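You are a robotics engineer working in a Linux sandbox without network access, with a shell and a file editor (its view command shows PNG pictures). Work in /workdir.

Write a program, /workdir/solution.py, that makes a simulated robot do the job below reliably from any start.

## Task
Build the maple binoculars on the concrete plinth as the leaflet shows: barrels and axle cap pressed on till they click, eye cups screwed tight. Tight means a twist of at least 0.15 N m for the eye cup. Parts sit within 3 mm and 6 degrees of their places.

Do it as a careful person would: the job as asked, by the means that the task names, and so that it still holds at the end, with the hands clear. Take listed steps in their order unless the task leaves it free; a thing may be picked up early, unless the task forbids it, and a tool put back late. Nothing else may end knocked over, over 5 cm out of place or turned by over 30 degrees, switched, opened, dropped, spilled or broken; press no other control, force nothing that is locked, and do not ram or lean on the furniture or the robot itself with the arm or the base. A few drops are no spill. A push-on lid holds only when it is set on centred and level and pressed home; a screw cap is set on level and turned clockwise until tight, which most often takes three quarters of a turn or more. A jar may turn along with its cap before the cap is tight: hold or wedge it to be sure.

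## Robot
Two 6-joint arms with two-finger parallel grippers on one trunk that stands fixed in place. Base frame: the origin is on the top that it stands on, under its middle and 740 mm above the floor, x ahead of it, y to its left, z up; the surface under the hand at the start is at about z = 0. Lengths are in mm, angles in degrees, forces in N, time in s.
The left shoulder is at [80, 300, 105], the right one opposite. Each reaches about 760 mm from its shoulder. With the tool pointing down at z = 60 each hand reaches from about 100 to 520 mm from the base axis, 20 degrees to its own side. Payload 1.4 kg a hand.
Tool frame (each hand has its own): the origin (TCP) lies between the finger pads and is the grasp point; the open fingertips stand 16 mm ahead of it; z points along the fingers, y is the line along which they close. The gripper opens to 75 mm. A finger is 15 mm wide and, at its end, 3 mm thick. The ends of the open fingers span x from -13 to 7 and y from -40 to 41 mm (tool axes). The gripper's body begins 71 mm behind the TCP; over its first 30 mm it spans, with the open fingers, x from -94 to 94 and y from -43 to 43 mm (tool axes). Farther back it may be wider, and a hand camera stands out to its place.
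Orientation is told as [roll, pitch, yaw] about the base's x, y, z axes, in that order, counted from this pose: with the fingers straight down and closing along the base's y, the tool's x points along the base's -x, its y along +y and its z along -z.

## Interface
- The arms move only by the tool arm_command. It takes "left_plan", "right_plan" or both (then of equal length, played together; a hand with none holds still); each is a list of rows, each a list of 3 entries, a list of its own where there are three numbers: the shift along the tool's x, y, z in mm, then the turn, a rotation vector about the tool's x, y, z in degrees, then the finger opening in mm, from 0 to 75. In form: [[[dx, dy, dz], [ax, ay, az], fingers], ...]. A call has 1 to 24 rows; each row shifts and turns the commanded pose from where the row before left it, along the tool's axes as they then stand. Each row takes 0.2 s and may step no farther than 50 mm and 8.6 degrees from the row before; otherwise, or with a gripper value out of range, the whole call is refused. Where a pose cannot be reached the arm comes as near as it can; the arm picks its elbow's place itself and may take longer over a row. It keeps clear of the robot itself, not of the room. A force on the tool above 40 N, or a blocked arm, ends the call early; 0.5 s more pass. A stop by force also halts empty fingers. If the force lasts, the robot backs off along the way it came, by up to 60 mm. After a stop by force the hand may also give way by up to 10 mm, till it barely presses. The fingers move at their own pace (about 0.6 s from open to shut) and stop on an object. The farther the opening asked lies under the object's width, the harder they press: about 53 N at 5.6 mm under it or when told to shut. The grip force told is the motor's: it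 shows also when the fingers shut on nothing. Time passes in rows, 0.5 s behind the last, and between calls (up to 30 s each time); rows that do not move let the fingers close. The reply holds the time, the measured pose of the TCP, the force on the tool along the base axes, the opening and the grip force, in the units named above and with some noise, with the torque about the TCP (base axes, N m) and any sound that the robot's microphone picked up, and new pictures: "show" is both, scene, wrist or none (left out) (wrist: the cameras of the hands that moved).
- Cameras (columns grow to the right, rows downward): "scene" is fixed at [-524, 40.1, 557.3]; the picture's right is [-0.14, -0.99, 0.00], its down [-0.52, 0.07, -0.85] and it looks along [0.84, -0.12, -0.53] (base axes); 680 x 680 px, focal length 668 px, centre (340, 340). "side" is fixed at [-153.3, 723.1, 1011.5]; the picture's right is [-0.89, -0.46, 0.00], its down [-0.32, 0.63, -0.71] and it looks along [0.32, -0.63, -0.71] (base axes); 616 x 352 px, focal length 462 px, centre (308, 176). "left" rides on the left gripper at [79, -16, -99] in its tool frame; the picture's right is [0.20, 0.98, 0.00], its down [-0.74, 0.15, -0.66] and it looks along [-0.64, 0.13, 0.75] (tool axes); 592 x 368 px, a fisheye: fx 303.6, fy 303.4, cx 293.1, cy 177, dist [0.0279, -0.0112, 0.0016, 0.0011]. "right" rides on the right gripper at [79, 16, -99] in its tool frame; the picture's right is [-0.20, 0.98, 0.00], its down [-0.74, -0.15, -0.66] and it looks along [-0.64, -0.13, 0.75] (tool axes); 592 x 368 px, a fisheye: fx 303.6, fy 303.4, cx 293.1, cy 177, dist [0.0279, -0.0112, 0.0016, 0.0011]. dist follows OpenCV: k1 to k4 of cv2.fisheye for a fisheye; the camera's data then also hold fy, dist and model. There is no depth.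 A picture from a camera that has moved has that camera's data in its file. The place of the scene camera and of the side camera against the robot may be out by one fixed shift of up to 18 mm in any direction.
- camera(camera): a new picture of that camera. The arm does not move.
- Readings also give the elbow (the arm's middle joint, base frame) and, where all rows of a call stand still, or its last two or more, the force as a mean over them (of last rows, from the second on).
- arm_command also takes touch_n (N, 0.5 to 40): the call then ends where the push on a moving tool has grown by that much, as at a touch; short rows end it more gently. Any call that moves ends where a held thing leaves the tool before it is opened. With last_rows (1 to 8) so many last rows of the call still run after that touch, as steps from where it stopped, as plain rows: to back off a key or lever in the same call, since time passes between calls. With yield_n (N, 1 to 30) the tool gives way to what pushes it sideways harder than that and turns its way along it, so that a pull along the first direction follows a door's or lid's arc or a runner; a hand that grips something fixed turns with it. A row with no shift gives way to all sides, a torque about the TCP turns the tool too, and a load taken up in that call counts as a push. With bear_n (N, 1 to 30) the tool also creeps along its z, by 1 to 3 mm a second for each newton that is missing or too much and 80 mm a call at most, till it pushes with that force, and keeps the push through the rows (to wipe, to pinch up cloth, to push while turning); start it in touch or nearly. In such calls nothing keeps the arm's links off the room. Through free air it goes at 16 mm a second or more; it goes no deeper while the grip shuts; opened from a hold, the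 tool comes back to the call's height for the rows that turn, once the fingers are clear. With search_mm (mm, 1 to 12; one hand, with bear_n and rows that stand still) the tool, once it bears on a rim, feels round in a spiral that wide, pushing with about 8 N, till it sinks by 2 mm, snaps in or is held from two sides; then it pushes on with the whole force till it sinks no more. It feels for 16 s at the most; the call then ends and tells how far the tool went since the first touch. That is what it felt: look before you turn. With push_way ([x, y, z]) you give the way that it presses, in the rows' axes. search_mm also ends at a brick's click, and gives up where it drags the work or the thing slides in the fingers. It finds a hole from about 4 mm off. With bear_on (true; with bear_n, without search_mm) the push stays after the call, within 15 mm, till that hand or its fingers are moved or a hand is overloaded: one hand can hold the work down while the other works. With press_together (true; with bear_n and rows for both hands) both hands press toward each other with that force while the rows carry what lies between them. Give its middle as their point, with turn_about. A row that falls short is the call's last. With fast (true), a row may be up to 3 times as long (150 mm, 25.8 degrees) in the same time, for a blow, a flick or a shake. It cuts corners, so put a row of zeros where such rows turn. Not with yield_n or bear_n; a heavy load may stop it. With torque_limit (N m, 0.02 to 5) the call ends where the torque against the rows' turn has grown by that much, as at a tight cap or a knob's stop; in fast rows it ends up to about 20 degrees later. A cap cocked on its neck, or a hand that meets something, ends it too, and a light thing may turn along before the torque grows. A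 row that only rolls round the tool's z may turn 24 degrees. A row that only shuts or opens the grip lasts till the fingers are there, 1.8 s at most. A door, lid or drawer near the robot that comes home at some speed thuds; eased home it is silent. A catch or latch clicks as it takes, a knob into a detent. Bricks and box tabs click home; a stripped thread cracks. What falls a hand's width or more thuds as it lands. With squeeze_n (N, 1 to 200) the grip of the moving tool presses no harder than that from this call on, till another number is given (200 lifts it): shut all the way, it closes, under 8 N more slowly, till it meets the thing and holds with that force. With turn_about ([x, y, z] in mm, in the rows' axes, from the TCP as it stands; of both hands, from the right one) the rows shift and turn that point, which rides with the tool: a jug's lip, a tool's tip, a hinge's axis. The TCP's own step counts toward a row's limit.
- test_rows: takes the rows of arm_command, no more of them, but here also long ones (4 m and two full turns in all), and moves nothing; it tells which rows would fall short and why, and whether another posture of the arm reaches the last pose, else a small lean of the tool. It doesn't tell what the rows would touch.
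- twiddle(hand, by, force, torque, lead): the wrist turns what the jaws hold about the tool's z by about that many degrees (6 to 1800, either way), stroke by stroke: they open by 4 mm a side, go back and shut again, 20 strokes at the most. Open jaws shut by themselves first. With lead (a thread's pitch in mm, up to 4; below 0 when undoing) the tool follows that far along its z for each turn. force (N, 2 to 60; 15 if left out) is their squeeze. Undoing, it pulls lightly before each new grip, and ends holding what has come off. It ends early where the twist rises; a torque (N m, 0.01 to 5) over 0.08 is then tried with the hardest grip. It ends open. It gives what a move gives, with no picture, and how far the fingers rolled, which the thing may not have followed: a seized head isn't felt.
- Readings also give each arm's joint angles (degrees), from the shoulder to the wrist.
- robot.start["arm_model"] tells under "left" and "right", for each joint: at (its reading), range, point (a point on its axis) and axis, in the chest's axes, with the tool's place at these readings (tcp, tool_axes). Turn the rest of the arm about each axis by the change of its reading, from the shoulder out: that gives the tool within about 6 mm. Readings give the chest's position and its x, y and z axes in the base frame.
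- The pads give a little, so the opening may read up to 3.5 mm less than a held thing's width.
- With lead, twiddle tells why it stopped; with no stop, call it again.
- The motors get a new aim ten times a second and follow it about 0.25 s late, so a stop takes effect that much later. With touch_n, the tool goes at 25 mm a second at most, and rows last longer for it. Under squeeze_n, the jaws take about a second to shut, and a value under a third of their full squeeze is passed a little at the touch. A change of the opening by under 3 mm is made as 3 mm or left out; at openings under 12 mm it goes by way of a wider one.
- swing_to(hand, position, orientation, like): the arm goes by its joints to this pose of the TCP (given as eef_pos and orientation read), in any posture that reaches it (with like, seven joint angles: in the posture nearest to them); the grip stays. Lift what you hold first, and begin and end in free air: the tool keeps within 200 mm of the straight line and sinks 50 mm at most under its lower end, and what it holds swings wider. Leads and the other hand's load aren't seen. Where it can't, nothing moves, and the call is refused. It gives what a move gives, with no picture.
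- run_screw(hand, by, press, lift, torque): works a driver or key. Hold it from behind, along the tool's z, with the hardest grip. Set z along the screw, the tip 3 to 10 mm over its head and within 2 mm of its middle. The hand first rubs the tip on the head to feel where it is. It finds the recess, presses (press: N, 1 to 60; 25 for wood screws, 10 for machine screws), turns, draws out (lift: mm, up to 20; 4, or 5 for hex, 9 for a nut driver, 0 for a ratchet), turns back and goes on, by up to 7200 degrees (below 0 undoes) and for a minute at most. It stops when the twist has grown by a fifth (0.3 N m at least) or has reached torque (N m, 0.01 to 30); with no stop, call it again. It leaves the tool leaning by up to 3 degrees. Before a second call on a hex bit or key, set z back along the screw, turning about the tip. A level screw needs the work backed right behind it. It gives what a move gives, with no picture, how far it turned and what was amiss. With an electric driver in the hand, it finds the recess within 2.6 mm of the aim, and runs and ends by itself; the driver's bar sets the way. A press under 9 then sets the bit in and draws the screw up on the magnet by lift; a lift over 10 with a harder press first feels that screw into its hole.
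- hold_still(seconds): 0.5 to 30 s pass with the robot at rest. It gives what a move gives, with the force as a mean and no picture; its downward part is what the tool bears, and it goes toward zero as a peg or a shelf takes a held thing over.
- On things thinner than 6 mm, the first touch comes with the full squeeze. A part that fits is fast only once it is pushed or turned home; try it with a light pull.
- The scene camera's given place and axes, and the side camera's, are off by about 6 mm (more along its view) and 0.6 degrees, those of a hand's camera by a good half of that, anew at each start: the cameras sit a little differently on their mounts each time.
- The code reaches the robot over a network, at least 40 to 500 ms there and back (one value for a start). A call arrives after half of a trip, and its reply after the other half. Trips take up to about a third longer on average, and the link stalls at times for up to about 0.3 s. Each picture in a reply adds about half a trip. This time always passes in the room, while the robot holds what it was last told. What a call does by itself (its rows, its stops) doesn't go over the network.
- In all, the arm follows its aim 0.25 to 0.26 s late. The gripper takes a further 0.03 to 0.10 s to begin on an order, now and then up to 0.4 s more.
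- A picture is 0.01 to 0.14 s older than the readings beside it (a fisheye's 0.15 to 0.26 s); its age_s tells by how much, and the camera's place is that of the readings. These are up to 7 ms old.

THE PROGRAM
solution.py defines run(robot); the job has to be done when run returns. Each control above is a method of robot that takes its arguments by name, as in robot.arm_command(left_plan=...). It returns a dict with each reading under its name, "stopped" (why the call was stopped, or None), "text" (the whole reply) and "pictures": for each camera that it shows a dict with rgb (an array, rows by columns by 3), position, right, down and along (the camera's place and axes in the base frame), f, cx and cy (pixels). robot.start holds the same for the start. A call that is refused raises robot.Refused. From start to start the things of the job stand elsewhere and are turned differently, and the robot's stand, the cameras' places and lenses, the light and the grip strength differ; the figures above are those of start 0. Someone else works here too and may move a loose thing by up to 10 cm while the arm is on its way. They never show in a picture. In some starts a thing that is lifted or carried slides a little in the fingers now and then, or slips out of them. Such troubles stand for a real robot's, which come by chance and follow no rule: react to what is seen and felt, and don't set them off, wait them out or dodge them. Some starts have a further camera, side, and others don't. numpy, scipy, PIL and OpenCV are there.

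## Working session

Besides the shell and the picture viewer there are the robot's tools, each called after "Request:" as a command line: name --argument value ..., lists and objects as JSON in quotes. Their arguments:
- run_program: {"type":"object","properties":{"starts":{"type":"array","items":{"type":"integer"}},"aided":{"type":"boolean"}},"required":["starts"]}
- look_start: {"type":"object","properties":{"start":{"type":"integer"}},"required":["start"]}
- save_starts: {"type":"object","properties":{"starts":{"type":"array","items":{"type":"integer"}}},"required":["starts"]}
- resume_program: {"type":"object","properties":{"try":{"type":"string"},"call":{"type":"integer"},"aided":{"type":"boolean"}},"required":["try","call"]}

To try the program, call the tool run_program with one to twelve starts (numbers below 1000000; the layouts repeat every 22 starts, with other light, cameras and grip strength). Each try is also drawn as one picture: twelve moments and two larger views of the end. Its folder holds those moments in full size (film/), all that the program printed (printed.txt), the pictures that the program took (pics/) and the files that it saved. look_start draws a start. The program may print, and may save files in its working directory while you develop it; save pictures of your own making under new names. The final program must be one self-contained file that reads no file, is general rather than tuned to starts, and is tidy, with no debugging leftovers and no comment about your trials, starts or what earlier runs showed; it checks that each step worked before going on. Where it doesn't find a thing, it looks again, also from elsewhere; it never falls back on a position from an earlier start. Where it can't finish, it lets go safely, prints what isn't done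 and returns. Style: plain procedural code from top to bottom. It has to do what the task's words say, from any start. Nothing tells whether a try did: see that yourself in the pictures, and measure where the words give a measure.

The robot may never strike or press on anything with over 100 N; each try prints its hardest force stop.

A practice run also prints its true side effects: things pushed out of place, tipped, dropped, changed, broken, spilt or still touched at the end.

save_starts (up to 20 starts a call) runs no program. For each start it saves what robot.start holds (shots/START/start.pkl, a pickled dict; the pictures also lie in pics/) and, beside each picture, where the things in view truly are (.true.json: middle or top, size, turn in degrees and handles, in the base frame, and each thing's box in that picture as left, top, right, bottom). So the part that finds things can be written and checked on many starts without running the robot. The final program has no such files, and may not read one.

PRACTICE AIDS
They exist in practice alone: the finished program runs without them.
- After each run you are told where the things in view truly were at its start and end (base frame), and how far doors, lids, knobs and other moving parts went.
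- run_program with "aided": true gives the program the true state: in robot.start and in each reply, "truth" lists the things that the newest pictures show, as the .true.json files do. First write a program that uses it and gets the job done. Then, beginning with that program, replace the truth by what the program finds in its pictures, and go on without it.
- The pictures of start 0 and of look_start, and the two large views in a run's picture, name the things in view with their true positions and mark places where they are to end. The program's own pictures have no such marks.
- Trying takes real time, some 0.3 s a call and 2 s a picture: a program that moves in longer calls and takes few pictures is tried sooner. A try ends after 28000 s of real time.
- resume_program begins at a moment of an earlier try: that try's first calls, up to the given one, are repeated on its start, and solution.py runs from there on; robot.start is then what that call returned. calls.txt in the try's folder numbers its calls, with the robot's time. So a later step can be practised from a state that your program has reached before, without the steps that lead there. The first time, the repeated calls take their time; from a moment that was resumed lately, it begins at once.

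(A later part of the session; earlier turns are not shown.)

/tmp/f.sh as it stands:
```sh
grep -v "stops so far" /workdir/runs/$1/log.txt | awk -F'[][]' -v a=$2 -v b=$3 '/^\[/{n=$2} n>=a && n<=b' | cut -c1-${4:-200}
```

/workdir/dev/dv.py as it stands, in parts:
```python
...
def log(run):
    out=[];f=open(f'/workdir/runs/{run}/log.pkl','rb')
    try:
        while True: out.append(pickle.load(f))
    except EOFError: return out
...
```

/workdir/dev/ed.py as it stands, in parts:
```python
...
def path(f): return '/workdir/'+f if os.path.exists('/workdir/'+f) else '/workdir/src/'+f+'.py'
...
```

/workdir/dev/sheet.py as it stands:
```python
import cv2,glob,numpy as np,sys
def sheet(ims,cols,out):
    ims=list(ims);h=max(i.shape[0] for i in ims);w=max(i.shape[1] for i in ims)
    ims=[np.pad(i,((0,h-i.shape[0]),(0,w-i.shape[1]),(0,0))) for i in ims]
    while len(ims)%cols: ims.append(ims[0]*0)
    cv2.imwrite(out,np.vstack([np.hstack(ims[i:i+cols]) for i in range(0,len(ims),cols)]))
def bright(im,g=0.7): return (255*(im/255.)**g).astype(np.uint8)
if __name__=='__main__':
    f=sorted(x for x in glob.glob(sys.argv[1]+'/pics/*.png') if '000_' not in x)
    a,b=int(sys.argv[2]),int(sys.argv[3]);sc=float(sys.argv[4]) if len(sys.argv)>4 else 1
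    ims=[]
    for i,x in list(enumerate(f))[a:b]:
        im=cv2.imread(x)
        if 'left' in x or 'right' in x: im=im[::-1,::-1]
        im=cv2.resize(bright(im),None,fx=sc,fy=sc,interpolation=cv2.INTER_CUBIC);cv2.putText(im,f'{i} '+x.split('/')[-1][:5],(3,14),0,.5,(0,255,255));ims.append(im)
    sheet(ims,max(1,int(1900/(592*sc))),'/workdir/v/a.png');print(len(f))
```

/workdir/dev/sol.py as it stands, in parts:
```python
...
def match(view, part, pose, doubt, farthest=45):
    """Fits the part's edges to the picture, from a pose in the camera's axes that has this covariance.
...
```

```bash
cd /workdir; bash /tmp/f.sh 043_start69 400 752 210 | grep -v "look\|settle" | head -120
```

```text
[402]   find_on_guides -> 0.86 [ 0.06  1.37 -0.78 -1.08]
[402] carry_out -> PLACED prism housing [ 0.06  1.37 -0.78 -1.08] slant 0.9
[402] carry_out === 8 prism housing cpu 56 real 934
[402]  best_move -> cost 20.0 onward 7.9
[402]  pick right prism housing12 at [ 734. -307.] slant 0 w 7 cost 20.0 tilt 49 q [-0. 63. 38. 31.  5.  4.] -> [ 340. -544.    0.] slant 0 q [-22.  17. 109.  51.  49.  84.]
[417]  pick -> width 6.6 in hand off plan [ 0.5  -0.06 -2.44  0.42  1.22  0.29]
[418]  anchor moved [ 0.    0.4  -0.51  0.36 -0.   -0.01] strain [ 0.03 -0.82  0.12 -1.06  0.02 -0.03] -> [ 0.01 -0.77  0.4  -0.56  0.04  0.05]
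[428] carry_out -> 
[428] carry_out === 8 prism housing cpu 58 real 971
[428]  pick right prism housing12 at [ 342. -541.] slant 0 w 48 cost 7.9 tilt -0 q [-42.  35.  82.  63.   1.  22.] -> [ 336. -168.  111.] slant 0 q [ 33.   9.  93.  79.  -1. -88.]
[438]  pick -> width 46.9 in hand off plan [ 0.36  0.2  -0.8  -0.49  0.44  0.63]
[438]  put_on prism housing
[447]   level_out -> al/ac [-0.13 -1.04] over-top 4.7 over-seat 16.6 tilt [ 0.02 -0.24] yaw -0.3 F [-0.9, 0.7, -0.7] w 46.7
[447]   engage prism housing
[453]    line_up -> PECK want [-0.18  0.01] got [-0.28 -0.04] yaw 0.00 -0.17
[454]    dip -> al/ac [-0.99 -0.47] over-top -7.6 over-seat 4.0 tilt [ 0.06 -3.08] yaw -0.3 F [-0.1, 0.7, -2.3] w 46.7 
[455]    slide_home -> al/ac [-0.11  0.91] over-top -12.6 over-seat -1.0 tilt [-0.27 -0.23] yaw -0.2 F [-1.3, -0.3, 0.5] w 46.7 True
[455]   engage -> al/ac [-0.11  0.91] over-top -12.6 over-seat -1.0 tilt [-0.27 -0.23] yaw -0.2 F [-1.3, -0.3, 0.5] w 46.7
[459]   find_on_guides -> 0.87 [ 0.13 -0.69 -1.77  0.52]
[459] carry_out -> PLACED prism housing [ 0.13 -0.69 -1.77  0.52] slant 1.2
[459] carry_out === 9 yoke cpu 60 real 1027
[459]  move_nearer yoke
[459]   best_move -> cost 29.3 onward 24.1
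[459]   best_push -> None
[459]   best_move -> cost 27.9 onward 22.5
[459]   best_push -> None
[459]   best_move -> cost 29.0 onward 22.5
[459]   best_push -> None
[459]   best_move -> cost 28.1 onward 22.8
[459]   best_push -> None
[459]   pick right yoke6 at [ 563. -370.] slant 0 w 30 cost 29.3 tilt 25 q [-11.  53.  53.  62. -22. -58.] -> [ 308. -528.    0.] slant 0 q [-47.  13. 115.  41. -22. -61.]
[463]    anchor moved [-0.03  0.34 -0.45  0.3   0.   -0.02] strain [-0.14  0.25 -1.24 -0.35  0.02 -0.21] -> [-0.06 -0.64  0.11 -0.35 -0.   -0.05]
[470]   pick -> width 28.5 in hand off plan [-0.03  0.04 -0.28  0.24  0.12  0.08]
[471]   anchor moved [-0.05  0.23 -0.82  0.22 -0.02 -0.01] strain [-0.15  0.03 -0.14  0.02 -0.24 -0.18] -> [-0.   -0.54  0.33 -0.2  -0.06 -0.06]
[481]  move_nearer -> True [ 306.43 -527.62    0.01] slant 0.0
[481] carry_out -> 
[481] carry_out === 9 yoke cpu 64 real 1075
[481]  best_move -> cost 29.2 onward 24.9
[481]  pick right yoke6 at [ 306. -528.] slant 0 w 30 cost 24.0 tilt -36 q [-60.  16. 128.  28. -34. 105.] -> [ 365. -212.  143.] slant 0 q [ 36.  11.  98.  75.  35. -84.]
[493]  pick -> width 28.8 in hand off plan [ 0.51 -0.29  1.58 -0.23  0.06  0.31]
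[493]  put_on yoke
[509]   level_out -> al/ac [-0.54 -0.19] over-top 3.2 over-seat 49.2 tilt [-0.29  0.36] yaw 1.1 F [-1.3, -1.0, -1.1] w 28.8
[509]   engage yoke
[538]    line_up -> PECK want [-0.15  0.01] got [-0.27 -0.09] yaw -0.05 0.28
[539]    dip -> al/ac [-0.48 -1.39] over-top -4.0 over-seat 42.1 tilt [-0.74 -0.55] yaw 0.2 F [-1.6, 0.1, -1.3] w 28.8 
[547] PRINT Trying again: the yoke sticks on its way down.
[550] set_aside 
[560] carry_out === 9 yoke cpu 69 real 1271
[560]  best_move -> cost 27.7 onward 22.8
[560]  pick right yoke6 at [ 306. -527.] slant 0 w 30 cost 22.6 tilt -36 q [-23.  26. 113.  46.  36. -82.] -> [ 365. -211.  142.] slant 0 q [ 36.  11.  99.  75.  35. -84.]
[572]  pick -> width 28.8 in hand off plan [-1.44  0.32 -0.49  0.37 -0.99  0.12]
[572]  put_on yoke
[586]   level_out -> al/ac [-1.02  0.39] over-top 3.1 over-seat 49.3 tilt [-0.47  0.66] yaw 1.2 F [0.3, -0.2, -0.9] w 28.8
[586]   engage yoke
[614]     level_out -> al/ac [-0.63 -0.33] over-top 7.0 over-seat 53.4 tilt [-1.62  0.99] yaw 0.8 F [-0.7, -0.4, -0.8] w 28.8
[621]    line_up -> PECK want [ 0.04 -0.01] got [ 0.71 -2.36] yaw -0.10 0.03
[622]    dip -> al/ac [-1.28 -4.91] over-top 6.5 over-seat 52.9 tilt [0.   2.17] yaw 0.2 F [-3.0, -1.7, 2.6] w 28.8 
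[624]    press -> al/ac [-1.95 -5.2 ] over-top 5.9 over-seat 52.4 tilt [0.07 2.08] yaw 0.0 F [-1.9, -1.5, -1.5] w 28.8 
[625]    dip -> al/ac [-1.89 -4.41] over-top 10.1 over-seat 56.5 tilt [-0.97  2.52] yaw 0.1 F [-1.4, -0.8, -2.1] w 28.8 
[641]    line_up -> PECK want [ 0.04 -0.02] got [-0.1  -0.22] yaw -0.10 -0.12
[642]    dip -> al/ac [ 0.19 -1.94] over-top 4.6 over-seat 51.2 tilt [-1.33  1.24] yaw 0.1 F [-3.0, -2.4, 1.7] w 28.8 
[644]    press -> al/ac [ 0.09 -2.11] over-top 4.5 over-seat 51.0 tilt [-1.49  1.25] yaw 0.0 F [-1.9, -0.8, -1.3] w 28.8 
[645]    dip -> al/ac [-0.98 -1.48] over-top 9.1 over-seat 55.7 tilt [-2.57  1.62] yaw -0.1 F [-0.1, 0.4, -2.2] w 28.8 
[654]    line_up -> PECK want [-1.06 -0.51] got [-1.08 -0.64] yaw -0.11 -0.09
[655]    dip -> al/ac [-1.4  -2.31] over-top 3.7 over-seat 50.4 tilt [-1.72  1.66] yaw -0.0 F [-0.9, 0.5, 2.8] w 28.8 
[657]    press -> al/ac [-0.74 -1.75] over-top 2.9 over-seat 49.6 tilt [-1.79  1.46] yaw 0.1 F [-1.2, -0.5, -1.3] w 28.8 
[658]    dip -> al/ac [-2.17 -1.59] over-top 7.8 over-seat 54.6 tilt [-2.83  1.89] yaw -0.1 F [0.3, 0.8, -0.8] w 28.8 
[675]    line_up -> PECK want [-0.36 -0.24] got [-0.33 -0.21] yaw 0.35 0.38
[676]    dip -> al/ac [-0.37 -2.33] over-top 4.0 over-seat 51.0 tilt [-1.32  1.02] yaw 0.5 F [-2.6, -1.5, 2.3] w 28.8 
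[678]    press -> al/ac [-0.53 -2.3 ] over-top 3.4 over-seat 50.4 tilt [-1.32  0.9 ] yaw 0.4 F [-1.7, -1.4, -2.3] w 28.8 
[679]    dip -> al/ac [-0.78 -1.28] over-top 8.1 over-seat 55.1 tilt [-2.31  1.28] yaw 0.6 F [-1.0, -0.4, -2.9] w 28.8 
[706]    line_up -> PECK want [-1.38 -1.81] got [-1.09 -2.03] yaw -0.48 -0.53
[707]    dip -> al/ac [-1.16 -3.23] over-top 3.6 over-seat 50.8 tilt [-0.87  1.74] yaw -0.3 F [-1.6, -1.5, 2.2] w 28.8 
[709]    press -> al/ac [-1.52 -3.21] over-top 3.5 over-seat 50.7 tilt [-0.94  1.67] yaw -0.4 F [-3.2, -3.7, -3.3] w 28.8 
[710]    dip -> al/ac [-2.26 -2.89] over-top 7.1 over-seat 54.4 tilt [-1.85  2.03] yaw -0.5 F [-1.7, -0.7, -3.2] w 28.8 
[724]    line_up -> PECK want [-0.33 -1.01] got [-0.5  -0.82] yaw -0.12 -0.16
[725]    dip -> al/ac [-1.43 -2.07] over-top 2.1 over-seat 49.6 tilt [-2.72  0.41] yaw -0.1 F [-2.9, -2.3, 1.8] w 28.8 
[727]    press -> al/ac [-1.29 -1.96] over-top 1.6 over-seat 49.0 tilt [-2.75  0.31] yaw -0.1 F [-2.5, -1.3, -2.7] w 28.8 
[728]    dip -> al/ac [-2.15 -1.15] over-top 7.6 over-seat 55.0 tilt [-3.7   0.79] yaw 0.0 F [-0.6, -0.3, -1.4] w 28.8 
[739]    line_up -> PECK want [ 0.29 -0.86] got [ 0.42 -0.84] yaw -0.05 0.02
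[740]    dip -> al/ac [ 1.15 -1.71] over-top -6.2 over-seat 41.4 tilt [-2.72 -1.16] yaw -0.1 F [-0.1, -0.3, -0.9] w 28.8 
[748] PRINT Trying again: the yoke sticks on its way down.
[751] set_aside 
[751] PRINT Trying again: there is no place to put the yoke down.
```

```bash
cd /workdir; bash /tmp/f.sh 043_start69 330 402 210 | grep -v "look\|settle" | tail -32;  bash /tmp/f.sh 043_start69 493 552 230; python3 - <<'EOF'
import sys;sys.path.insert(0,'/workdir/dev')
from dv import *
for n,name,kw,r in log('043_start69'):
    if 538<=n<=549 or 739<=n<=751:
        print(n,name,r.get('right_eef_pos'),r.get('right_orientation'),r.get('right_force'),r.get('right_wrist_torque'),r.get('right_gripper_width'),r.get('right_joint angles'),r.get('heard'))
        for t in r.get('truth') or []:
            if t['centre'][2]>100: print('     ',t['name'],t['centre'],t.get('tilt'),t.get('yaw'),t.get('turn'))
EOF
```

```text
[330]   find_on_guides -> 0.86 [-0.02  0.37  0.84  0.  ]
[330] carry_out -> PLACED barrel [-0.02  0.37  0.84  0.  ] slant 1.2
[330] carry_out === 6 bridge cpu 51 real 813
[330]  pick right bridge2 at [432. -90.] slant 0 w 42 cost 5.2 tilt 17 q [30. 35. 83. 51. 12. 49.] -> [ 363. -212.  101.] slant 0 q [17. 10. 95. 72. 16. 75.]
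[341]  pick -> width 40.2 in hand off plan [0.33 0.24 0.69 0.24 0.14 0.06]
[341]  put_on bridge
[348]   level_out -> al/ac [0.21 0.36] over-top 3.7 over-seat 26.6 tilt [-0.17  0.25] yaw -0.1 F [2.7, 1.4, 1.2] w 40.2
[348]   engage bridge
[358]    line_up -> PECK want [-0.02  0.04] got [-0.3   0.25] yaw 0.04 0.14
[359]    dip -> al/ac [-0.26  0.48] over-top -4.3 over-seat 18.5 tilt [-0.03  1.99] yaw 0.1 F [1.2, -0.8, 0.2] w 40.2 
[361]    slide_home -> al/ac [-0.44 -0.5 ] over-top -21.5 over-seat 1.4 tilt [0.01 0.04] yaw 0.2 F [2.5, 0.1, 2.2] w 40.2 True
[361]   engage -> al/ac [-0.44 -0.5 ] over-top -21.5 over-seat 1.4 tilt [0.01 0.04] yaw 0.2 F [2.5, 0.1, 2.2] w 40.2
[365]   find_on_guides -> 0.96 [1.15 0.07 0.7  0.2 ]
[365] carry_out -> PLACED bridge [1.15 0.07 0.7  0.2 ] slant 1.4
[365] carry_out === 7 prism housing cpu 54 real 871
[365]  pick right prism housing9 at [ 176. -122.] slant 0 w 48 cost 7.2 tilt -12 q [ 44.  11. 120.  60.  -7.  33.] -> [ 390. -257.  111.] slant 0 q [  21.   10.   95.   74.   11. -101.]
[375]  pick -> width 46.7 in hand off plan [-1.17 -0.09 -0.77  0.25 -0.42  0.06]
[375]  put_on prism housing
[383]   level_out -> al/ac [ 0.19 -0.01] over-top 3.9 over-seat 16.4 tilt [-0.14 -0.64] yaw -0.2 F [-2.5, -1.7, -2.5] w 46.7
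[383]   engage prism housing
[397]    line_up -> PECK want [ 0.01 -0.06] got [-0.05  0.03] yaw 0.00 0.89
[398]    dip -> al/ac [-0.24 -0.24] over-top -5.2 over-seat 7.1 tilt [-0.18 -2.65] yaw 0.8 F [-1.4, 0.2, -1.4] w 46.7 
[399]    slide_home -> al/ac [-0.2  0.8] over-top -13.1 over-seat -0.8 tilt [-0.1  -0.25] yaw -0.2 F [3.2, 1.3, 0.7] w 46.7 True
[399]   engage -> al/ac [-0.2  0.8] over-top -13.1 over-seat -0.8 tilt [-0.1  -0.25] yaw -0.2 F [3.2, 1.3, 0.7] w 46.7
[402]   find_on_guides -> 0.86 [ 0.06  1.37 -0.78 -1.08]
[402] carry_out -> PLACED prism housing [ 0.06  1.37 -0.78 -1.08] slant 0.9
[402] carry_out === 8 prism housing cpu 56 real 934
[402]  best_move -> cost 20.0 onward 7.9
[402]  pick right prism housing12 at [ 734. -307.] slant 0 w 7 cost 20.0 tilt 49 q [-0. 63. 38. 31.  5.  4.] -> [ 340. -544.    0.] slant 0 q [-22.  17. 109.  51.  49.  84.]
[493]  pick -> width 28.8 in hand off plan [ 0.51 -0.29  1.58 -0.23  0.06  0.31]
[493]  put_on yoke
[498]   look r 18 HELD 82% step [ 0.3   0.51 -0.75 -0.2  -0.06 -0.58] bri2:100 hou9:79 yok6:82 pli0:100
[501]   look r 18 HELD 87% step [ 0.33  0.47 -0.98 -0.15 -1.94 -0.58] hou9:76 yok6:87 pli0:100
[509]    settle 7 steps [-0.86 -0.06 -0.47 -0.88  0.77 -0.78] -> [-0.22  0.53  1.34 -0.31  0.34 -1.1 ] 1.5
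[509]   level_out -> al/ac [-0.54 -0.19] over-top 3.2 over-seat 49.2 tilt [-0.29  0.36] yaw 1.1 F [-1.3, -1.0, -1.1] w 28.8
[509]   engage yoke
[510]     look r 18 HELD 82% step [ 0.23  0.51 -0.48 -0.31  0.59 -0.47] hou9:73 yok6:83 pli0:100
[513]     settle 3 steps [-1.85 -0.66  0.9   0.3  -0.49 -1.08] -> [-0.47 -0.76  0.47 -0.5   0.12 -0.04] 2.5
[514]     look r 18 HELD 82% step [ 0.27  0.56 -0.76 -0.87 -1.05 -0.85] hou9:84 yok6:82 pli0:100
[516]     settle 2 steps [-0.58 -0.37  0.77 -0.47  0.09  0.14] -> [-0.27  1.47  0.07  0.01  0.3   0.16] 4.8
[517]     look r 18 HELD 93% step [ 0.23  0.47 -0.67 -0.32 -0.34 -0.56] hou9:84 yok6:93 pli0:100
[519]     settle 2 steps [-0.23  1.26 -0.04 -0.05  0.28  0.12] -> [-0.37 -0.56  0.2  -0.88  0.38  0.06] 2.0
[520]     look r 18 HELD 80% step [ 0.16  0.51 -0.53 -0.59 -1.09 -0.75] hou9:87 yok6:80 pli0:98
[522]     settle 2 steps [-0.42 -0.59 -0.4  -0.75  0.48 -0.02] -> [-0.69 -0.5  -0.1  -0.61  0.46 -0.02] 2.8
[523]     look r 18 HELD 69% step [ 0.62  0.43 -1.61  0.05 -4.27 -0.47] hou9:77 yok6:69 pli0:98
[525]     settle 2 steps [-0.74 -0.48  0.01 -0.74  0.44 -0.03] -> [-0.75 -0.49  0.01 -0.74  0.44 -0.03] 2.9
[526]     look r 18 HELD 82% step [ 0.22  0.54 -0.58 -0.69 -0.45 -0.78] hou9:73 yok6:83 pli0:99
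[529]     settle 3 steps [-0.75 -0.53 -0.19 -0.73  0.49 -0.06] -> [-0.75 -0.42 -0.19 -0.76  0.54  0.05] 2.9
[530]     look r 18 HELD 73% step [ 0.27  0.42 -0.92  0.03 -1.71 -0.43] hou9:68 yok6:73 pli0:99
[532]     settle 2 steps [-0.95 -0.47 -0.47 -0.8   0.52  0.13] -> [-0.59 -0.49 -0.31 -0.73  0.24 -0.12] 2.8
[533]     look r 18 HELD 81% step [ 0.36  0.48 -1.   -0.17 -1.71 -0.39] hou9:77 yok6:82 pli0:99
[535]     settle 2 steps [-0.95 -0.69 -0.37 -0.74  0.37 -0.17] -> [-1.19 -0.85  0.68 -0.69  0.31  0.  ] 4.1
[536]     look r 18 HELD 82% step [ 0.32  0.51 -0.92 -0.31 -1.49 -0.51] hou9:77 yok6:83 pli0:99
[538]     settle 2 steps [-1.03 -0.89  0.29 -0.63  0.37 -0.08] -> [-0.22  0.05  0.48 -1.26 -0.33 -0.31] 1.1
[538]    line_up -> PECK want [-0.15  0.01] got [-0.27 -0.09] yaw -0.05 0.28
[539]    dip -> al/ac [-0.48 -1.39] over-top -4.0 over-seat 42.1 tilt [-0.74 -0.55] yaw 0.2 F [-1.6, 0.1, -1.3] w 28.8 
[547] PRINT Trying again: the yoke sticks on its way down.
[550] look r 18 HELD 82% step [ 0.28  0.54 -0.55 -0.36  1.   -0.57] bri2:82 hou9:72 hoo11:100 yok6:82 pli0:100
[550] set_aside 
538 arm_command [373.2, -230.3, 208.5] [-0.3, 34.0, 121.0] [-0.1, -0.5, -1.4] [-0.01, -0.01, -0.04] 28.8 [36.2, 8.3, 0.0, 88.8, 86.1, 123.9, -83.9] None
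      axle bridge [360.0, -206.0, 138.0] 1 122.0 None
      eyepiece yoke [359.0, -206.0, 197.0] 2 -57.0 None
      prism housing [385.0, -245.0, 150.0] 1 -59.0 None
      prism housing [336.0, -167.0, 150.0] 1 122.0 None
539 arm_command [376.0, -229.1, 201.1] [1.8, 34.5, 122.2] [-1.6, 0.1, -1.3] [-0.03, -0.04, -0.03] 28.8 [36.2, 10.1, 0.0, 88.7, 86.2, 124.2, -83.9] None
      axle bridge [360.0, -205.0, 138.0] 2 122.0 None
      eyepiece yoke [362.0, -204.0, 190.0] 0 -57.0 None
      prism housing [385.0, -244.0, 150.0] 2 -59.0 None
      prism housing [336.0, -167.0, 150.0] 2 122.0 None
540 arm_command [377.9, -229.3, 192.4] [-1.9, 40.1, 121.1] [-3.4, 5.0, 10.5] [0.13, 0.17, -0.02] 28.8 [38.1, 8.1, 0.0, 95.9, 79.3, 130.0, -82.5] None
      axle bridge [363.0, -206.0, 138.0] 2 122.0 None
      eyepiece yoke [364.0, -206.0, 181.0] 6 -56.0 None
      prism housing [388.0, -245.0, 150.0] 2 -59.0 None
      prism housing [339.0, -168.0, 151.0] 2 122.0 None
541 arm_command [376.6, -230.8, 194.1] [0.8, 36.9, 121.9] [-0.7, 1.1, 1.9] [-0.02, -0.01, 0.03] 28.8 [36.8, 9.3, 0.0, 92.5, 82.8, 126.6, -83.4] None
      axle bridge [361.0, -206.0, 138.0] 1 122.0 None
      eyepiece yoke [363.0, -207.0, 182.0] 2 -57.0 None
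      prism housing [386.0, -245.0, 149.0] 1 -60.0 None
      prism housing [337.0, -168.0, 150.0] 1 123.0 None
542 arm_command [376.4, -230.5, 193.9] [0.6, 36.5, 124.3] [-1.0, 1.4, 1.8] [-0.03, 0.01, -0.04] 28.8 [36.8, 7.4, 0.0, 94.5, 80.7, 126.4, -86.5] None
      axle bridge [361.0, -206.0, 138.0] 1 122.0 None
      eyepiece yoke [362.0, -207.0, 182.0] 2 -54.0 None
      prism housing [386.0, -245.0, 150.0] 1 -60.0 None
      prism housing [336.0, -169.0, 151.0] 1 123.0 None
543 arm_command [376.4, -230.2, 194.3] [0.5, 36.7, 122.0] [-2.2, -1.7, 0.6] [0.01, 0.0, 0.06] 28.8 [36.9, 8.9, 0.0, 92.7, 82.5, 126.5, -83.6] None
      axle bridge [361.0, -206.0, 138.0] 1 122.0 None
      eyepiece yoke [363.0, -206.0, 182.0] 2 -57.0 None
      prism housing [386.0, -245.0, 150.0] 1 -60.0 None
      prism housing [337.0, -168.0, 150.0] 1 122.0 None
544 arm_command [376.3, -230.6, 194.7] [0.5, 36.6, 119.4] [0.0, 0.4, 0.7] [0.01, -0.03, 0.05] 28.8 [36.7, 10.8, 0.0, 90.5, 84.7, 126.2, -80.5] None
      axle bridge [361.0, -206.0, 138.0] 1 122.0 None
      eyepiece yoke [364.0, -206.0, 182.0] 2 -59.0 None
      prism housing [386.0, -245.0, 149.0] 1 -60.0 None
      prism housing [338.0, -167.0, 151.0] 3 122.0 None
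545 arm_command [376.4, -230.1, 194.4] [0.5, 36.3, 121.3] [1.9, 2.7, 3.0] [0.01, 0.0, -0.04] 28.8 [36.7, 9.4, 0.0, 92.0, 83.2, 126.0, -83.0] None
      axle bridge [361.0, -206.0, 138.0] 1 122.0 None
      eyepiece yoke [363.0, -206.0, 182.0] 2 -57.0 None
      prism housing [386.0, -245.0, 149.0] 1 -60.0 None
      prism housing [337.0, -167.0, 150.0] 1 122.0 None
546 arm_command [377.0, -229.8, 194.0] [0.5, 36.1, 122.6] [0.7, 2.1, 2.2] [0.04, 0.05, -0.04] 28.8 [36.7, 8.6, 0.0, 92.8, 82.1, 126.0, -84.6] None
      axle bridge [361.0, -206.0, 138.0] 1 122.0 None
      eyepiece yoke [363.0, -206.0, 182.0] 2 -56.0 None
      prism housing [386.0, -245.0, 150.0] 1 -60.0 None
      prism housing [337.0, -167.0, 150.0] 1 122.0 None
547 arm_command [373.5, -229.7, 189.1] [1.1, 35.9, 118.5] [-0.6, -0.8, -0.9] [-0.03, 0.0, 0.01] 28.8 [36.8, 11.5, 0.0, 90.5, 85.3, 125.3, -79.0] None
      axle bridge [361.0, -205.0, 138.0] 2 122.0 None
      eyepiece yoke [361.0, -205.0, 177.0] 1 -61.0 None
      prism housing [384.0, -244.0, 150.0] 1 -59.0 None
      prism housing [337.0, -166.0, 150.0] 2 123.0 None
548 swing_to [373.9, -229.9, 189.2] [1.0, 35.9, 118.4] [-0.8, -0.4, -1.2] [0.03, -0.03, -0.01] 28.8 [36.7, 11.5, 0.0, 90.5, 85.2, 125.3, -79.1] None
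      axle bridge [361.0, -205.0, 138.0] 2 122.0 None
      eyepiece yoke [361.0, -205.0, 177.0] 1 -61.0 None
      prism housing [384.0, -244.0, 150.0] 1 -59.0 None
      prism housing [337.0, -166.0, 150.0] 2 123.0 None
549 arm_command [374.6, -231.5, 231.1] [-5.2, 35.9, 118.2] [-0.3, 0.9, -0.5] [-0.01, 0.0, -0.04] 28.8 [36.8, 6.4, 0.0, 86.9, 86.5, 126.2, -83.3] None
      axle bridge [361.0, -206.0, 138.0] 1 122.0 None
      eyepiece yoke [362.0, -208.0, 220.0] 5 -57.0 None
      prism housing [385.0, -244.0, 150.0] 1 -59.0 None
      prism housing [337.0, -166.0, 150.0] 1 123.0 None
739 camera None None None None None None None
      axle bridge [361.0, -206.0, 138.0] 1 122.0 None
      eyepiece yoke [360.0, -206.0, 196.0] 1 -58.0 None
      prism housing [385.0, -245.0, 150.0] 1 -58.0 None
      prism housing [337.0, -167.0, 150.0] 1 124.0 None
740 arm_command [378.1, -230.2, 198.4] [3.0, 39.3, 122.7] [-0.1, -0.3, -0.9] [-0.01, -0.01, -0.01] 28.8 [37.5, 11.6, 0.0, 90.2, 86.0, 128.8, -81.4] None
      axle bridge [361.0, -206.0, 138.0] 1 122.0 None
      eyepiece yoke [363.0, -204.0, 187.0] 1 -58.0 None
      prism housing [385.0, -244.0, 150.0] 1 -59.0 None
      prism housing [337.0, -167.0, 150.0] 1 124.0 None
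741 arm_command [381.8, -229.7, 192.3] [1.3, 48.5, 124.0] [-2.8, 8.0, 11.2] [0.06, 0.11, -0.05] 28.8 [39.9, 11.3, 0.0, 97.3, 80.1, 137.9, -79.6] None
      axle bridge [365.0, -206.0, 139.0] 3 121.0 None
      eyepiece yoke [367.0, -206.0, 181.0] 6 -55.0 None
      prism housing [390.0, -245.0, 150.0] 3 -60.0 None
      prism housing [341.0, -168.0, 152.0] 2 122.0 None
742 arm_command [378.8, -231.8, 194.0] [3.2, 44.4, 123.8] [-2.1, 0.1, 1.3] [-0.04, -0.02, 0.03] 28.8 [38.7, 11.6, 0.0, 94.1, 83.4, 133.7, -80.0] None
      axle bridge [362.0, -206.0, 138.0] 1 122.0 None
      eyepiece yoke [364.0, -207.0, 182.0] 2 -57.0 None
      prism housing [386.0, -245.0, 150.0] 1 -60.0 None
      prism housing [338.0, -168.0, 150.0] 1 122.0 None
743 arm_command [378.3, -231.7, 194.4] [3.0, 43.9, 122.0] [-1.7, -0.6, 0.6] [-0.07, -0.07, 0.03] 28.8 [38.5, 12.7, 0.0, 92.5, 85.1, 133.1, -78.2] None
      axle bridge [362.0, -206.0, 138.0] 1 122.0 None
      eyepiece yoke [364.0, -206.0, 182.0] 2 -59.0 None
      prism housing [386.0, -245.0, 149.0] 1 -60.0 None
      prism housing [338.0, -168.0, 150.0] 2 123.0 None
744 arm_command [380.1, -231.1, 194.8] [1.7, 43.9, 120.3] [-1.6, -0.2, 1.8] [0.01, -0.11, -0.02] 28.8 [38.4, 13.1, 0.0, 91.8, 85.1, 133.0, -77.2] None
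      axle bridge [363.0, -206.0, 138.0] 2 122.0 None
      eyepiece yoke [366.0, -205.0, 183.0] 1 -60.0 None
      prism housing [387.0, -245.0, 150.0] 2 -60.0 None
      prism housing [340.0, -167.0, 151.0] 3 123.0 None
745 arm_command [377.1, -231.4, 194.3] [1.8, 43.2, 122.2] [0.3, 0.8, 1.7] [-0.01, 0.06, 0.02] 28.8 [38.6, 11.1, 0.0, 93.9, 83.4, 132.6, -79.6] None
      axle bridge [361.0, -206.0, 138.0] 1 122.0 None
      eyepiece yoke [363.0, -207.0, 183.0] 0 -58.0 None
      prism housing [386.0, -245.0, 149.0] 1 -60.0 None
      prism housing [337.0, -168.0, 150.0] 1 123.0 None
746 arm_command [378.8, -231.5, 193.8] [2.7, 42.9, 124.8] [-0.4, 0.9, 2.4] [0.0, 0.02, -0.01] 28.8 [38.5, 10.1, 0.0, 95.0, 81.9, 132.5, -82.6] None
      axle bridge [361.0, -206.0, 138.0] 1 122.0 None
      eyepiece yoke [363.0, -207.0, 183.0] 1 -56.0 None
      prism housing [386.0, -245.0, 150.0] 1 -59.0 None
      prism housing [337.0, -168.0, 150.0] 1 124.0 None
747 arm_command [376.9, -230.9, 193.9] [2.6, 43.8, 124.2] [-2.2, -3.0, 0.3] [0.05, 0.02, 0.02] 28.8 [39.0, 10.6, 0.0, 95.0, 82.7, 133.2, -80.8] None
      axle bridge [361.0, -206.0, 138.0] 1 122.0 None
      eyepiece yoke [362.0, -207.0, 182.0] 1 -56.0 None
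      prism housing [386.0, -245.0, 149.0] 1 -60.0 None
      prism housing [337.0, -168.0, 150.0] 1 124.0 None
748 arm_command [378.2, -231.9, 194.3] [2.6, 43.7, 122.8] [-2.9, -1.1, 0.4] [-0.02, -0.09, 0.01] 28.8 [38.6, 11.6, 0.0, 93.7, 83.7, 133.0, -79.7] None
      axle bridge [361.0, -206.0, 138.0] 1 122.0 None
      eyepiece yoke [363.0, -206.0, 183.0] 1 -58.0 None
      prism housing [386.0, -245.0, 149.0] 1 -60.0 None
      prism housing [337.0, -168.0, 150.0] 1 123.0 None
749 swing_to [378.2, -231.7, 194.6] [2.6, 43.7, 122.9] [-2.0, -0.8, -1.8] [0.04, -0.03, 0.01] 28.8 [38.6, 11.5, 0.0, 93.7, 83.7, 133.0, -79.7] None
      axle bridge [361.0, -206.0, 138.0] 1 122.0 None
      eyepiece yoke [363.0, -206.0, 183.0] 1 -58.0 None
      prism housing [386.0, -245.0, 149.0] 1 -60.0 None
      prism housing [337.0, -168.0, 150.0] 1 124.0 None
750 arm_command [380.8, -231.0, 235.3] [-2.0, 43.9, 122.5] [0.0, 1.6, 1.2] [-0.03, -0.03, -0.02] 28.8 [38.7, 8.1, 0.0, 88.3, 86.7, 133.8, -83.4] None
      axle bridge [361.0, -206.0, 138.0] 1 122.0 None
      eyepiece yoke [365.0, -206.0, 224.0] 3 -55.0 None
      prism housing [385.0, -245.0, 149.0] 1 -59.0 None
      prism housing [337.0, -167.0, 150.0] 1 124.0 None
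751 camera None None None None None None None
      axle bridge [361.0, -206.0, 138.0] 1 122.0 None
      eyepiece yoke [365.0, -206.0, 224.0] 3 -55.0 None
      prism housing [385.0, -245.0, 149.0] 1 -59.0 None
      prism housing [337.0, -167.0, 150.0] 1 124.0 None
```

```bash
cd /workdir; python3 - <<'EOF'
import glob,re,collections,os
C=collections.defaultdict(list);P=collections.defaultdict(list)
for f in sorted(glob.glob('runs/03[389]_*/log.txt')+glob.glob('runs/04[03]_*/log.txt')):
    name=None;last=0;pecks=0
    for l in open(f):
        m=re.match(r'\[(\d+)\] *(\w+) (.*)',l)
        if not m: continue
        n,k,t=int(m[1]),m[2],m[3]
        if k=='put_on': name=t.strip();pecks=0;n0=n
        if k=='line_up': pecks+=1
        if k in('dip','press'): last=n
        if k=='slide_home': C[name].append((n-last,f[5:16]))
        if k=='PRINT' and 'sticks' in t: C[name].append((99,f[5:16]))
        if k=='engage' and t.startswith('->') or k=='PRINT' and ('go on' in t or 'sticks' in t): P[name].append((pecks,n-n0,f[5:16]))
for k,v in C.items(): print(k,sorted(collections.Counter(a for a,b in v).items()),[b for a,b in v if a>3])
print()
for k,v in P.items(): print(k,sorted(collections.Counter(a for a,c,b in v).items()),[(b,a,c) for a,c,b in v if (a>3 or c>90) and b[:3]!='039'])
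EOF
```

```text
lens hood [(1, 113), (2, 1)] []
lens [(1, 112), (4, 1)] ['040_start50']
bridge [(1, 24), (2, 14), (3, 10), (4, 2), (5, 1), (7, 3), (8, 1), (99, 5)] ['038_start26', '038_start26', '038_start28', '038_start29', '038_start29', '038_start30', '038_start33', '038_start35', '038_start36', '038_start38', '038_start38', '038_start41']
prism housing [(1, 103), (2, 3), (3, 1)] []
yoke [(1, 21), (2, 27), (3, 2), (5, 1), (9, 1), (99, 4)] ['033_start25', '039_start25', '039_start31', '043_start69', '043_start69', '043_start72']
focus ring [(1, 53)] []
dioptre ring [(1, 50), (2, 2)] []
long eyepiece [(1, 48), (2, 4), (99, 2)] ['040_start51', '043_start73']
short eyepiece [(1, 50), (4, 1)] ['039_start20']
eye cup [(1, 62), (3, 1)] []

lens hood [(1, 103), (2, 4), (3, 4), (5, 2), (7, 5), (12, 2)] [('040_start53', 7, 103), ('040_start65', 12, 187), ('043_start68', 12, 270)]
lens [(1, 107), (2, 4), (3, 2)] []
barrel [(1, 107), (2, 3), (7, 1), (16, 3)] [('033_start31', 16, 537), ('033_start31', 7, 235), ('033_start33', 16, 516), ('033_start35', 16, 278)]
bridge [(1, 60), (2, 3), (3, 1), (7, 1), (12, 2)] [('040_start63', 12, 170), ('040_start63', 12, 162)]
prism housing [(1, 104), (2, 2), (4, 1), (7, 1), (16, 1)] [('033_start30', 16, 290)]
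yoke [(1, 47), (2, 4), (3, 1), (4, 2), (6, 2), (7, 2), (10, 1)] [('040_start53', 4, 51), ('040_start63', 10, 180), ('043_start69', 7, 176)]
focus ring [(1, 47), (2, 4), (6, 2), (7, 1)] [('038_start22', 6, 86), ('040_start51', 6, 89)]
dioptre ring [(1, 47), (2, 1), (3, 1), (5, 1), (7, 1), (9, 1)] [('033_start29', 7, 106), ('033_start37', 9, 244), ('040_start51', 5, 63)]
axle cap [(1, 51), (2, 1), (12, 1)] [('040_start63', 12, 275)]
long eyepiece [(1, 48), (2, 3), (3, 2), (6, 1), (7, 2)] []
short eyepiece [(1, 42), (2, 3), (3, 4), (4, 1), (5, 1), (7, 1), (16, 1)] [('033_start29', 16, 223)]
eye cup [(1, 81), (2, 2), (3, 8), (5, 4), (6, 1), (7, 4)] [('038_start24', 5, 108), ('040_start48', 5, 50), ('040_start50', 5, 73), ('040_start53', 5, 62), ('040_start56', 6, 80)]
```

```bash
cd /workdir; bash /tmp/f.sh 043_start73 640 740 200 | grep -v "look\|settle"; echo; bash /tmp/f.sh 043_start68 161 560 200 | grep -v "look\|settle" | head -90
```

```text
[646]    line_up -> PECK want [0.03 0.01] got [ 0.13 -0.05] yaw 0.00 0.00
[647]    dip -> al/ac [ 0.06 -0.74] over-top -1.0 over-seat 7.2 tilt [1.36 0.68] yaw 0.0 F [-1.6, 0.9, 0.0] w 14.6 
   !! #648  heard: snap
[649]    press -> al/ac [-1.26 -0.27] over-top -8.3 over-seat -0.1 tilt [2.86 0.59] yaw 0.0 F [-1.9, 0.7, -2.2] w 14.6 True
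[649]   engage -> al/ac [-1.26 -0.27] over-top -8.3 over-seat -0.1 tilt [2.86 0.59] yaw 0.0 F [-1.9, 0.7, -2.2] w 14.6
[653]   find_on_guides -> 0.85 [-0.12  0.   -0.05  0.  ]
[653] carry_out -> PLACED axle cap [-0.12  0.   -0.05  0.  ] slant 0.1
[653] carry_out === 13 long eyepiece cpu 69 real 1544
[653]  pick left long eyepiece15 at [610. 499.] slant 0 w 24 cost 8.0 tilt 35 q [20. 58. 48. 40.  3.  4.] -> [360. 169. 154.] slant 0 q [-24.  -6. 103.  49.  -6.  -9.]
[663]  pick -> width 21.6 in hand off plan [-1.77 -0.19  0.72 -0.03  0.05 -0.18]
[663]  put_on long eyepiece
[670]   level_out -> al/ac [1.26 0.14] over-top 4.6 over-seat 39.6 tilt [ 0.01 -0.03] yaw 0.0 F [2.1, -1.9, 1.2] w 21.3
[670]   engage long eyepiece
[686]    line_up -> PECK want [-0.03 -0.01] got [ 0.19 -0.18] yaw 0.00 0.00
[687]    dip -> al/ac [ 0.88 -0.14] over-top -3.5 over-seat 31.6 tilt [ 2.06 -0.3 ] yaw 0.0 F [-1.9, 0.9, -2.1] w 21.3 
[695] PRINT Trying again: the long eyepiece sticks on its way down.
[698] set_aside 
[708] carry_out === 13 long eyepiece cpu 72 real 1708
[708]  pick left long eyepiece15 at [ 55. 631.] slant 0 w 24 cost 5.5 tilt 25 q [ 91.   5. 123.  30.  12.  29.] -> [358. 170. 154.] slant 0 q [-24.   3.  91.  63.  -6. -14.]
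[720]  pick -> width 22.7 in hand off plan [ 0.89 -0.01  0.1   0.3   0.41 -0.07]
[720]  put_on long eyepiece
[727]   level_out -> al/ac [-0.16  0.3 ] over-top 5.2 over-seat 40.3 tilt [-0.07  0.01] yaw 0.0 F [1.0, -0.5, 1.4] w 22.7
[727]   engage long eyepiece
[737]    line_up -> PECK want [-0.08 -0.01] got [-0.17 -0.03] yaw 0.00 0.00
[738]    dip -> al/ac [-0.01 -0.84] over-top -1.3 over-seat 33.8 tilt [ 1.3  -0.31] yaw 0.0 F [1.1, 1.1, 3.2] w 22.5 
[740]    press -> al/ac [ 0.16 -1.36] over-top -0.9 over-seat 34.1 tilt [ 1.24 -0.26] yaw 0.0 F [-1.5, 2.5, -2.1] w 22.5 

[161] PRINT Trying again: the plinth is not where it was.
[163] set_aside 
[173] search ['plinth']
[176] carry_out === 0 lens hood cpu 39 real 525
[176]  pick right lens hood10 at [ 129. -136.] slant 0 w 56 cost 7.0 tilt -0 q [ 73.  -7. 133.  53.  -1. -31.] -> [ 305. -297.   22.] slant 0 q [  8.   6. 116.  59.  -1. -37.]
[186]  pick -> width 53.2 in hand off plan [ 0.53 -0.38  1.34 -0.05  0.31  0.19]
[186]  put_on lens hood
[193]   level_out -> al/ac [-0.35  0.37] over-top 3.9 over-seat 13.9 tilt [-0.09  0.06] yaw 0.0 F [2.7, 0.8, -0.6] w 53.2
[193]   engage lens hood
[197]    line_up -> PECK want [-0.   -0.07] got [ 0.08 -0.11] yaw 0.00 0.00
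[198]    dip -> al/ac [-1.02  0.8 ] over-top -4.4 over-seat 5.6 tilt [ 1.25 -1.9 ] yaw 0.0 F [2.5, 0.3, -0.3] w 53.2 
[199]    slide_home -> al/ac [-0.01  0.65] over-top -10.0 over-seat 0.0 tilt [-0.23 -0.04] yaw 0.0 F [-0.6, 0.2, -0.3] w 53.2 True
[199]   engage -> al/ac [-0.01  0.65] over-top -10.0 over-seat 0.0 tilt [-0.23 -0.04] yaw 0.0 F [-0.6, 0.2, -0.3] w 53.2
[203]   find_on_guides -> 0.77 [0.62 0.29 0.57 0.  ]
[203] carry_out -> PLACED lens hood [0.62 0.29 0.57 0.  ] slant 0.2
[203] carry_out === 1 lens hood cpu 41 real 588
[203]  pick right lens hood3 at [ 613. -503.] slant 0 w 56 cost 9.6 tilt 35 q [-22.  57.  48.  43. -12. -18.] -> [ 227. -230.   22.] slant 0 q [  4. -26. 143.  54. -34. -72.]
[213]  pick -> width 54.7 in hand off plan [-0.16 -0.61  0.32 -0.01  0.17 -0.13]
[213]  put_on lens hood
[214]   anchor moved [-0.01  0.69 -0.84  0.68 -0.04 -0.02] strain [-0.01  0.8  -0.37  0.24 -0.2  -0.08] -> [ 0.02 -1.03  0.72 -0.88  0.13  0.1 ]
[222]   level_out -> al/ac [-0.25  1.  ] over-top 4.6 over-seat 14.6 tilt [-0.01  0.01] yaw 0.0 F [0.0, 2.1, -0.5] w 54.7
[222]   engage lens hood
[228]    line_up -> PECK want [ 0.1  -0.06] got [ 0.09 -0.3 ] yaw 0.00 0.00
[229]    dip -> al/ac [ 0.19 -0.96] over-top 0.1 over-seat 10.1 tilt [-0.15 -0.11] yaw 0.0 F [-2.7, 1.7, 2.9] w 54.7 
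[231]    press -> al/ac [ 0.53 -0.84] over-top -0.1 over-seat 9.9 tilt [-0.22 -0.13] yaw 0.0 F [-0.2, 2.8, 0.0] w 54.7 
[232]    dip -> al/ac [ 1.38 -3.44] over-top 6.0 over-seat 16.0 tilt [-0.89  2.17] yaw 0.0 F [-0.1, 1.0, -1.4] w 54.7 
[239]    line_up -> PECK want [-1.02  0.31] got [-1.24  0.15] yaw 0.00 0.00
[240]    dip -> al/ac [-0.73 -0.46] over-top 0.5 over-seat 10.5 tilt [ 0.12 -1.03] yaw 0.0 F [-2.9, 0.6, 2.5] w 54.7 
[242]    press -> al/ac [-0.79 -1.2 ] over-top 0.6 over-seat 10.6 tilt [ 0.09 -0.82] yaw 0.0 F [2.6, 1.8, -0.6] w 54.7 
[243]    dip -> al/ac [-0.33 -4.07] over-top 6.6 over-seat 16.6 tilt [-0.6   1.46] yaw 0.0 F [1.0, 1.3, -1.4] w 54.7 
[251]    line_up -> PECK want [1.17 0.  ] got [ 1.43 -0.14] yaw 0.00 0.00
[252]    dip -> al/ac [ 1.53 -0.54] over-top 0.2 over-seat 10.2 tilt [-0.72 -1.84] yaw 0.0 F [-4.8, 2.8, 5.3] w 54.7 
[254]    press -> al/ac [ 1.7  -1.41] over-top 0.6 over-seat 10.6 tilt [-0.88 -1.55] yaw 0.0 F [0.5, 1.3, -0.4] w 54.7 
[255]    dip -> al/ac [ 2.71 -4.34] over-top 6.9 over-seat 16.9 tilt [-1.51  0.76] yaw 0.0 F [-1.2, 2.1, -1.7] w 54.7 
[260]    line_up -> PECK want [0.1  0.51] got [0.21 0.43] yaw 0.00 0.00
[261]    dip -> al/ac [ 0.59 -1.2 ] over-top 1.7 over-seat 11.7 tilt [-0.68 -3.11] yaw 0.0 F [-2.2, 1.7, 3.7] w 54.7 
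[263]    press -> al/ac [ 0.72 -1.  ] over-top 1.2 over-seat 11.2 tilt [-0.64 -3.05] yaw 0.0 F [1.1, 2.5, 0.1] w 54.7 
[264]    dip -> al/ac [ 1.3  -4.11] over-top 7.1 over-seat 17.1 tilt [-1.28 -0.84] yaw 0.0 F [0.7, 1.6, -1.6] w 54.7 
[284]    line_up -> PECK want [-2.2   0.12] got [-2.1   0.06] yaw 0.00 0.00
[285]    dip -> al/ac [-0.99 -1.27] over-top 2.5 over-seat 12.5 tilt [-0.36 -4.52] yaw 0.0 F [-2.9, 0.3, 4.1] w 54.7 
[287]    press -> al/ac [-1.6  -2.43] over-top 2.4 over-seat 12.4 tilt [-0.42 -4.33] yaw 0.0 F [1.6, 1.4, -0.5] w 54.7 
[288]    dip -> al/ac [-0.47 -5.05] over-top 9.3 over-seat 19.3 tilt [-1.17 -1.74] yaw 0.0 F [-1.4, 2.1, -1.6] w 54.7 
[317]    line_up -> PECK want [-0.71 -0.95] got [-0.7  -1.21] yaw 0.00 0.00
[318]    dip -> al/ac [-0.17 -3.86] over-top 3.2 over-seat 13.2 tilt [-1.48 -5.75] yaw 0.0 F [-3.0, 0.8, 6.4] w 54.7 
[320]    press -> al/ac [-0.16 -2.79] over-top 2.7 over-seat 12.7 tilt [-1.45 -5.93] yaw 0.0 F [-1.2, 1.9, -0.8] w 54.7 
[321]    dip -> al/ac [ 0.36 -6.18] over-top 9.1 over-seat 19.1 tilt [-2.12 -3.4 ] yaw 0.0 F [0.1, 1.1, -0.7] w 54.7 
[348]    line_up -> PECK want [-3.11 -0.06] got [-2.92  0.  ] yaw 0.00 0.00
[349]    dip -> al/ac [-1.94 -1.87] over-top 2.9 over-seat 12.9 tilt [-1.49 -4.56] yaw 0.0 F [-3.0, 2.0, 5.8] w 54.7 
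[351]    press -> al/ac [-1.58 -1.95] over-top 3.0 over-seat 13.0 tilt [-1.68 -4.57] yaw 0.0 F [0.6, 2.2, -1.1] w 54.7 
[352]    dip -> al/ac [-1.38 -4.54] over-top 8.4 over-seat 18.4 tilt [-2.21 -2.46] yaw 0.0 F [1.1, 1.5, -1.8] w 54.7 
[381]    line_up -> PECK want [-1.13  0.76] got [-1.08  0.69] yaw 0.00 0.00
[382]    dip -> al/ac [-0.23 -1.64] over-top 4.1 over-seat 14.1 tilt [-2.67 -6.75] yaw 0.0 F [-2.7, 1.3, 6.8] w 54.7 
[384]    press -> al/ac [-0.04 -2.01] over-top 3.9 over-seat 13.9 tilt [-2.66 -6.6 ] yaw 0.0 F [1.7, 1.6, -0.7] w 54.7 
[385]    dip -> al/ac [ 0.32 -4.82] over-top 10.1 over-seat 20.1 tilt [-3.25 -4.18] yaw 0.0 F [-1.3, 2.3, -0.9] w 54.7 
[414]    line_up -> PECK want [-3.9   0.31] got [-4.01 -0.  ] yaw 0.00 0.00
[415]    dip -> al/ac [-3.48 -2.8 ] over-top 3.5 over-seat 13.5 tilt [-2.98 -6.16] yaw 0.0 F [-2.4, 2.3, 6.6] w 54.7 
[417]    press -> al/ac [-3.4  -2.23] over-top 3.1 over-seat 13.1 tilt [-3.   -6.25] yaw 0.0 F [0.3, 1.5, 0.1] w 54.7 
[418]    dip -> al/ac [-3.02 -5.82] over-top 8.8 over-seat 18.8 tilt [-3.54 -3.89] yaw 0.0 F [1.4, 1.9, -0.4] w 54.7 
[447]    line_up -> PECK want [-2.03 -1.11] got [-1.95 -1.12] yaw 0.00 0.00
[448]    dip -> al/ac [-1.89 -4.11] over-top 3.2 over-seat 13.2 tilt [-2.15 -4.73] yaw 0.0 F [-1.5, 1.7, 5.1] w 54.7 
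[450]    press -> al/ac [-1.85 -3.79] over-top 3.3 over-seat 13.3 tilt [-2.22 -4.8 ] yaw 0.0 F [1.2, 3.6, -1.1] w 54.7 
[451]    dip -> al/ac [-2.73 -7.28] over-top 8.3 over-seat 18.3 tilt [-2.49 -2.54] yaw 0.0 F [0.6, 2.8, -1.4] w 54.7 
[462]     level_out -> al/ac [-5.65 -2.79] over-top 7.3 over-seat 17.3 tilt [-0.66  1.94] yaw 0.0 F [1.2, 1.6, -0.3] w 54.7
[467]    line_up -> PECK want [-5.56 -0.38] got [-5.6  -0.11] yaw 0.00 0.00
[468]    dip -> al/ac [-5.44 -1.03] over-top 0.2 over-seat 10.2 tilt [-0.24 -0.98] yaw 0.0 F [-4.3, 3.5, 4.2] w 54.7 
[470]    press -> al/ac [-5.21 -1.95] over-top 0.9 over-seat 10.9 tilt [-0.43 -0.61] yaw 0.0 F [0.9, 1.9, -0.7] w 54.7 
[471]    dip -> al/ac [-4.6 -4.7] over-top 7.1 over-seat 17.1 tilt [-1.1   1.73] yaw 0.0 F [0.5, 0.1, -1.2] w 54.7 
[479]    line_up -> PECK want [-2.28  1.09] got [-2.4   0.87] yaw 0.00 0.00
[480]    dip -> al/ac [-2.03 -0.64] over-top 1.2 over-seat 11.2 tilt [-1.44 -1.74] yaw 0.0 F [-3.2, 2.5, 4.1] w 54.7 
[482]    press -> al/ac [-1.96 -0.81] over-top 1.4 over-seat 11.4 tilt [-1.46 -1.56] yaw 0.0 F [1.1, 1.0, -1.2] w 54.7 
[483]    dip -> al/ac [-0.77 -3.32] over-top 7.9 over-seat 17.9 tilt [-2.15  0.94] yaw 0.0 F [0.2, 0.8, -1.0] w 54.7 
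[483] PRINT Trying again: the lens hood does not go on.
[485] set_aside 
[495] carry_out === 1 lens hood cpu 58 real 1040
[495]  pick right lens hood3 at [267. -63.] slant 0 w 56 cost 5.9 tilt 17 q [ 48.   9. 117.  38.  -4. -11.] -> [ 227. -230.   22.] slant 0 q [ 25. -23. 140.  49.   6.  24.]
[507]  pick -> width 54.7 in hand off plan [ 0.12 -0.66  1.17  0.35  0.1   0.  ]
[507]  put_on lens hood
[513]   level_out -> al/ac [-0.29 -0.27] over-top 4.5 over-seat 14.5 tilt [-0.05 -0.02] yaw 0.0 F [1.2, 0.8, -1.5] w 54.7
[513]   engage lens hood
[526]    line_up -> PECK want [-0.11  0.07] got [-0.22  0.11] yaw 0.00 0.00
[527]    dip -> al/ac [ 0.25 -0.01] over-top -4.0 over-seat 6.0 tilt [1.66 1.16] yaw 0.0 F [-0.9, -1.3, 0.1] w 54.7 
[528]    slide_home -> al/ac [0.26 0.49] over-top -9.8 over-seat 0.2 tilt [-0.27  0.01] yaw 0.0 F [-0.2, 0.4, 0.2] w 54.7 True
[528]   engage -> al/ac [0.26 0.49] over-top -9.8 over-seat 0.2 tilt [-0.27  0.01] yaw 0.0 F [-0.2, 0.4, 0.2] w 54.7
[531]   find_on_guides -> 0.81 [ 0.46 -0.05 -0.08  0.  ]
[531] carry_out -> PLACED lens hood [ 0.46 -0.05 -0.08  0.  ] slant 0.3
[531] carry_out === 2 lens cpu 61 real 1132
[531]  pick right lens6 at [171. -16.] slant 0 w 41 cost 5.6 tilt 17 q [ 67.   7. 120.  37.  -7. -21.] -> [ 305. -298.   51.] slant 0 q [  1. -10. 125.  49.  -3.  -8.]
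[543]  pick -> width 39.9 in hand off plan [-0.91 -0.54  0.91 -0.14 -0.26 -0.09]
[543]  put_on lens
[550]   level_out -> al/ac [0.44 0.57] over-top 4.9 over-seat 12.2 tilt [-0.14  0.1 ] yaw 0.0 F [-0.3, -1.2, -0.6] w 39.9
```

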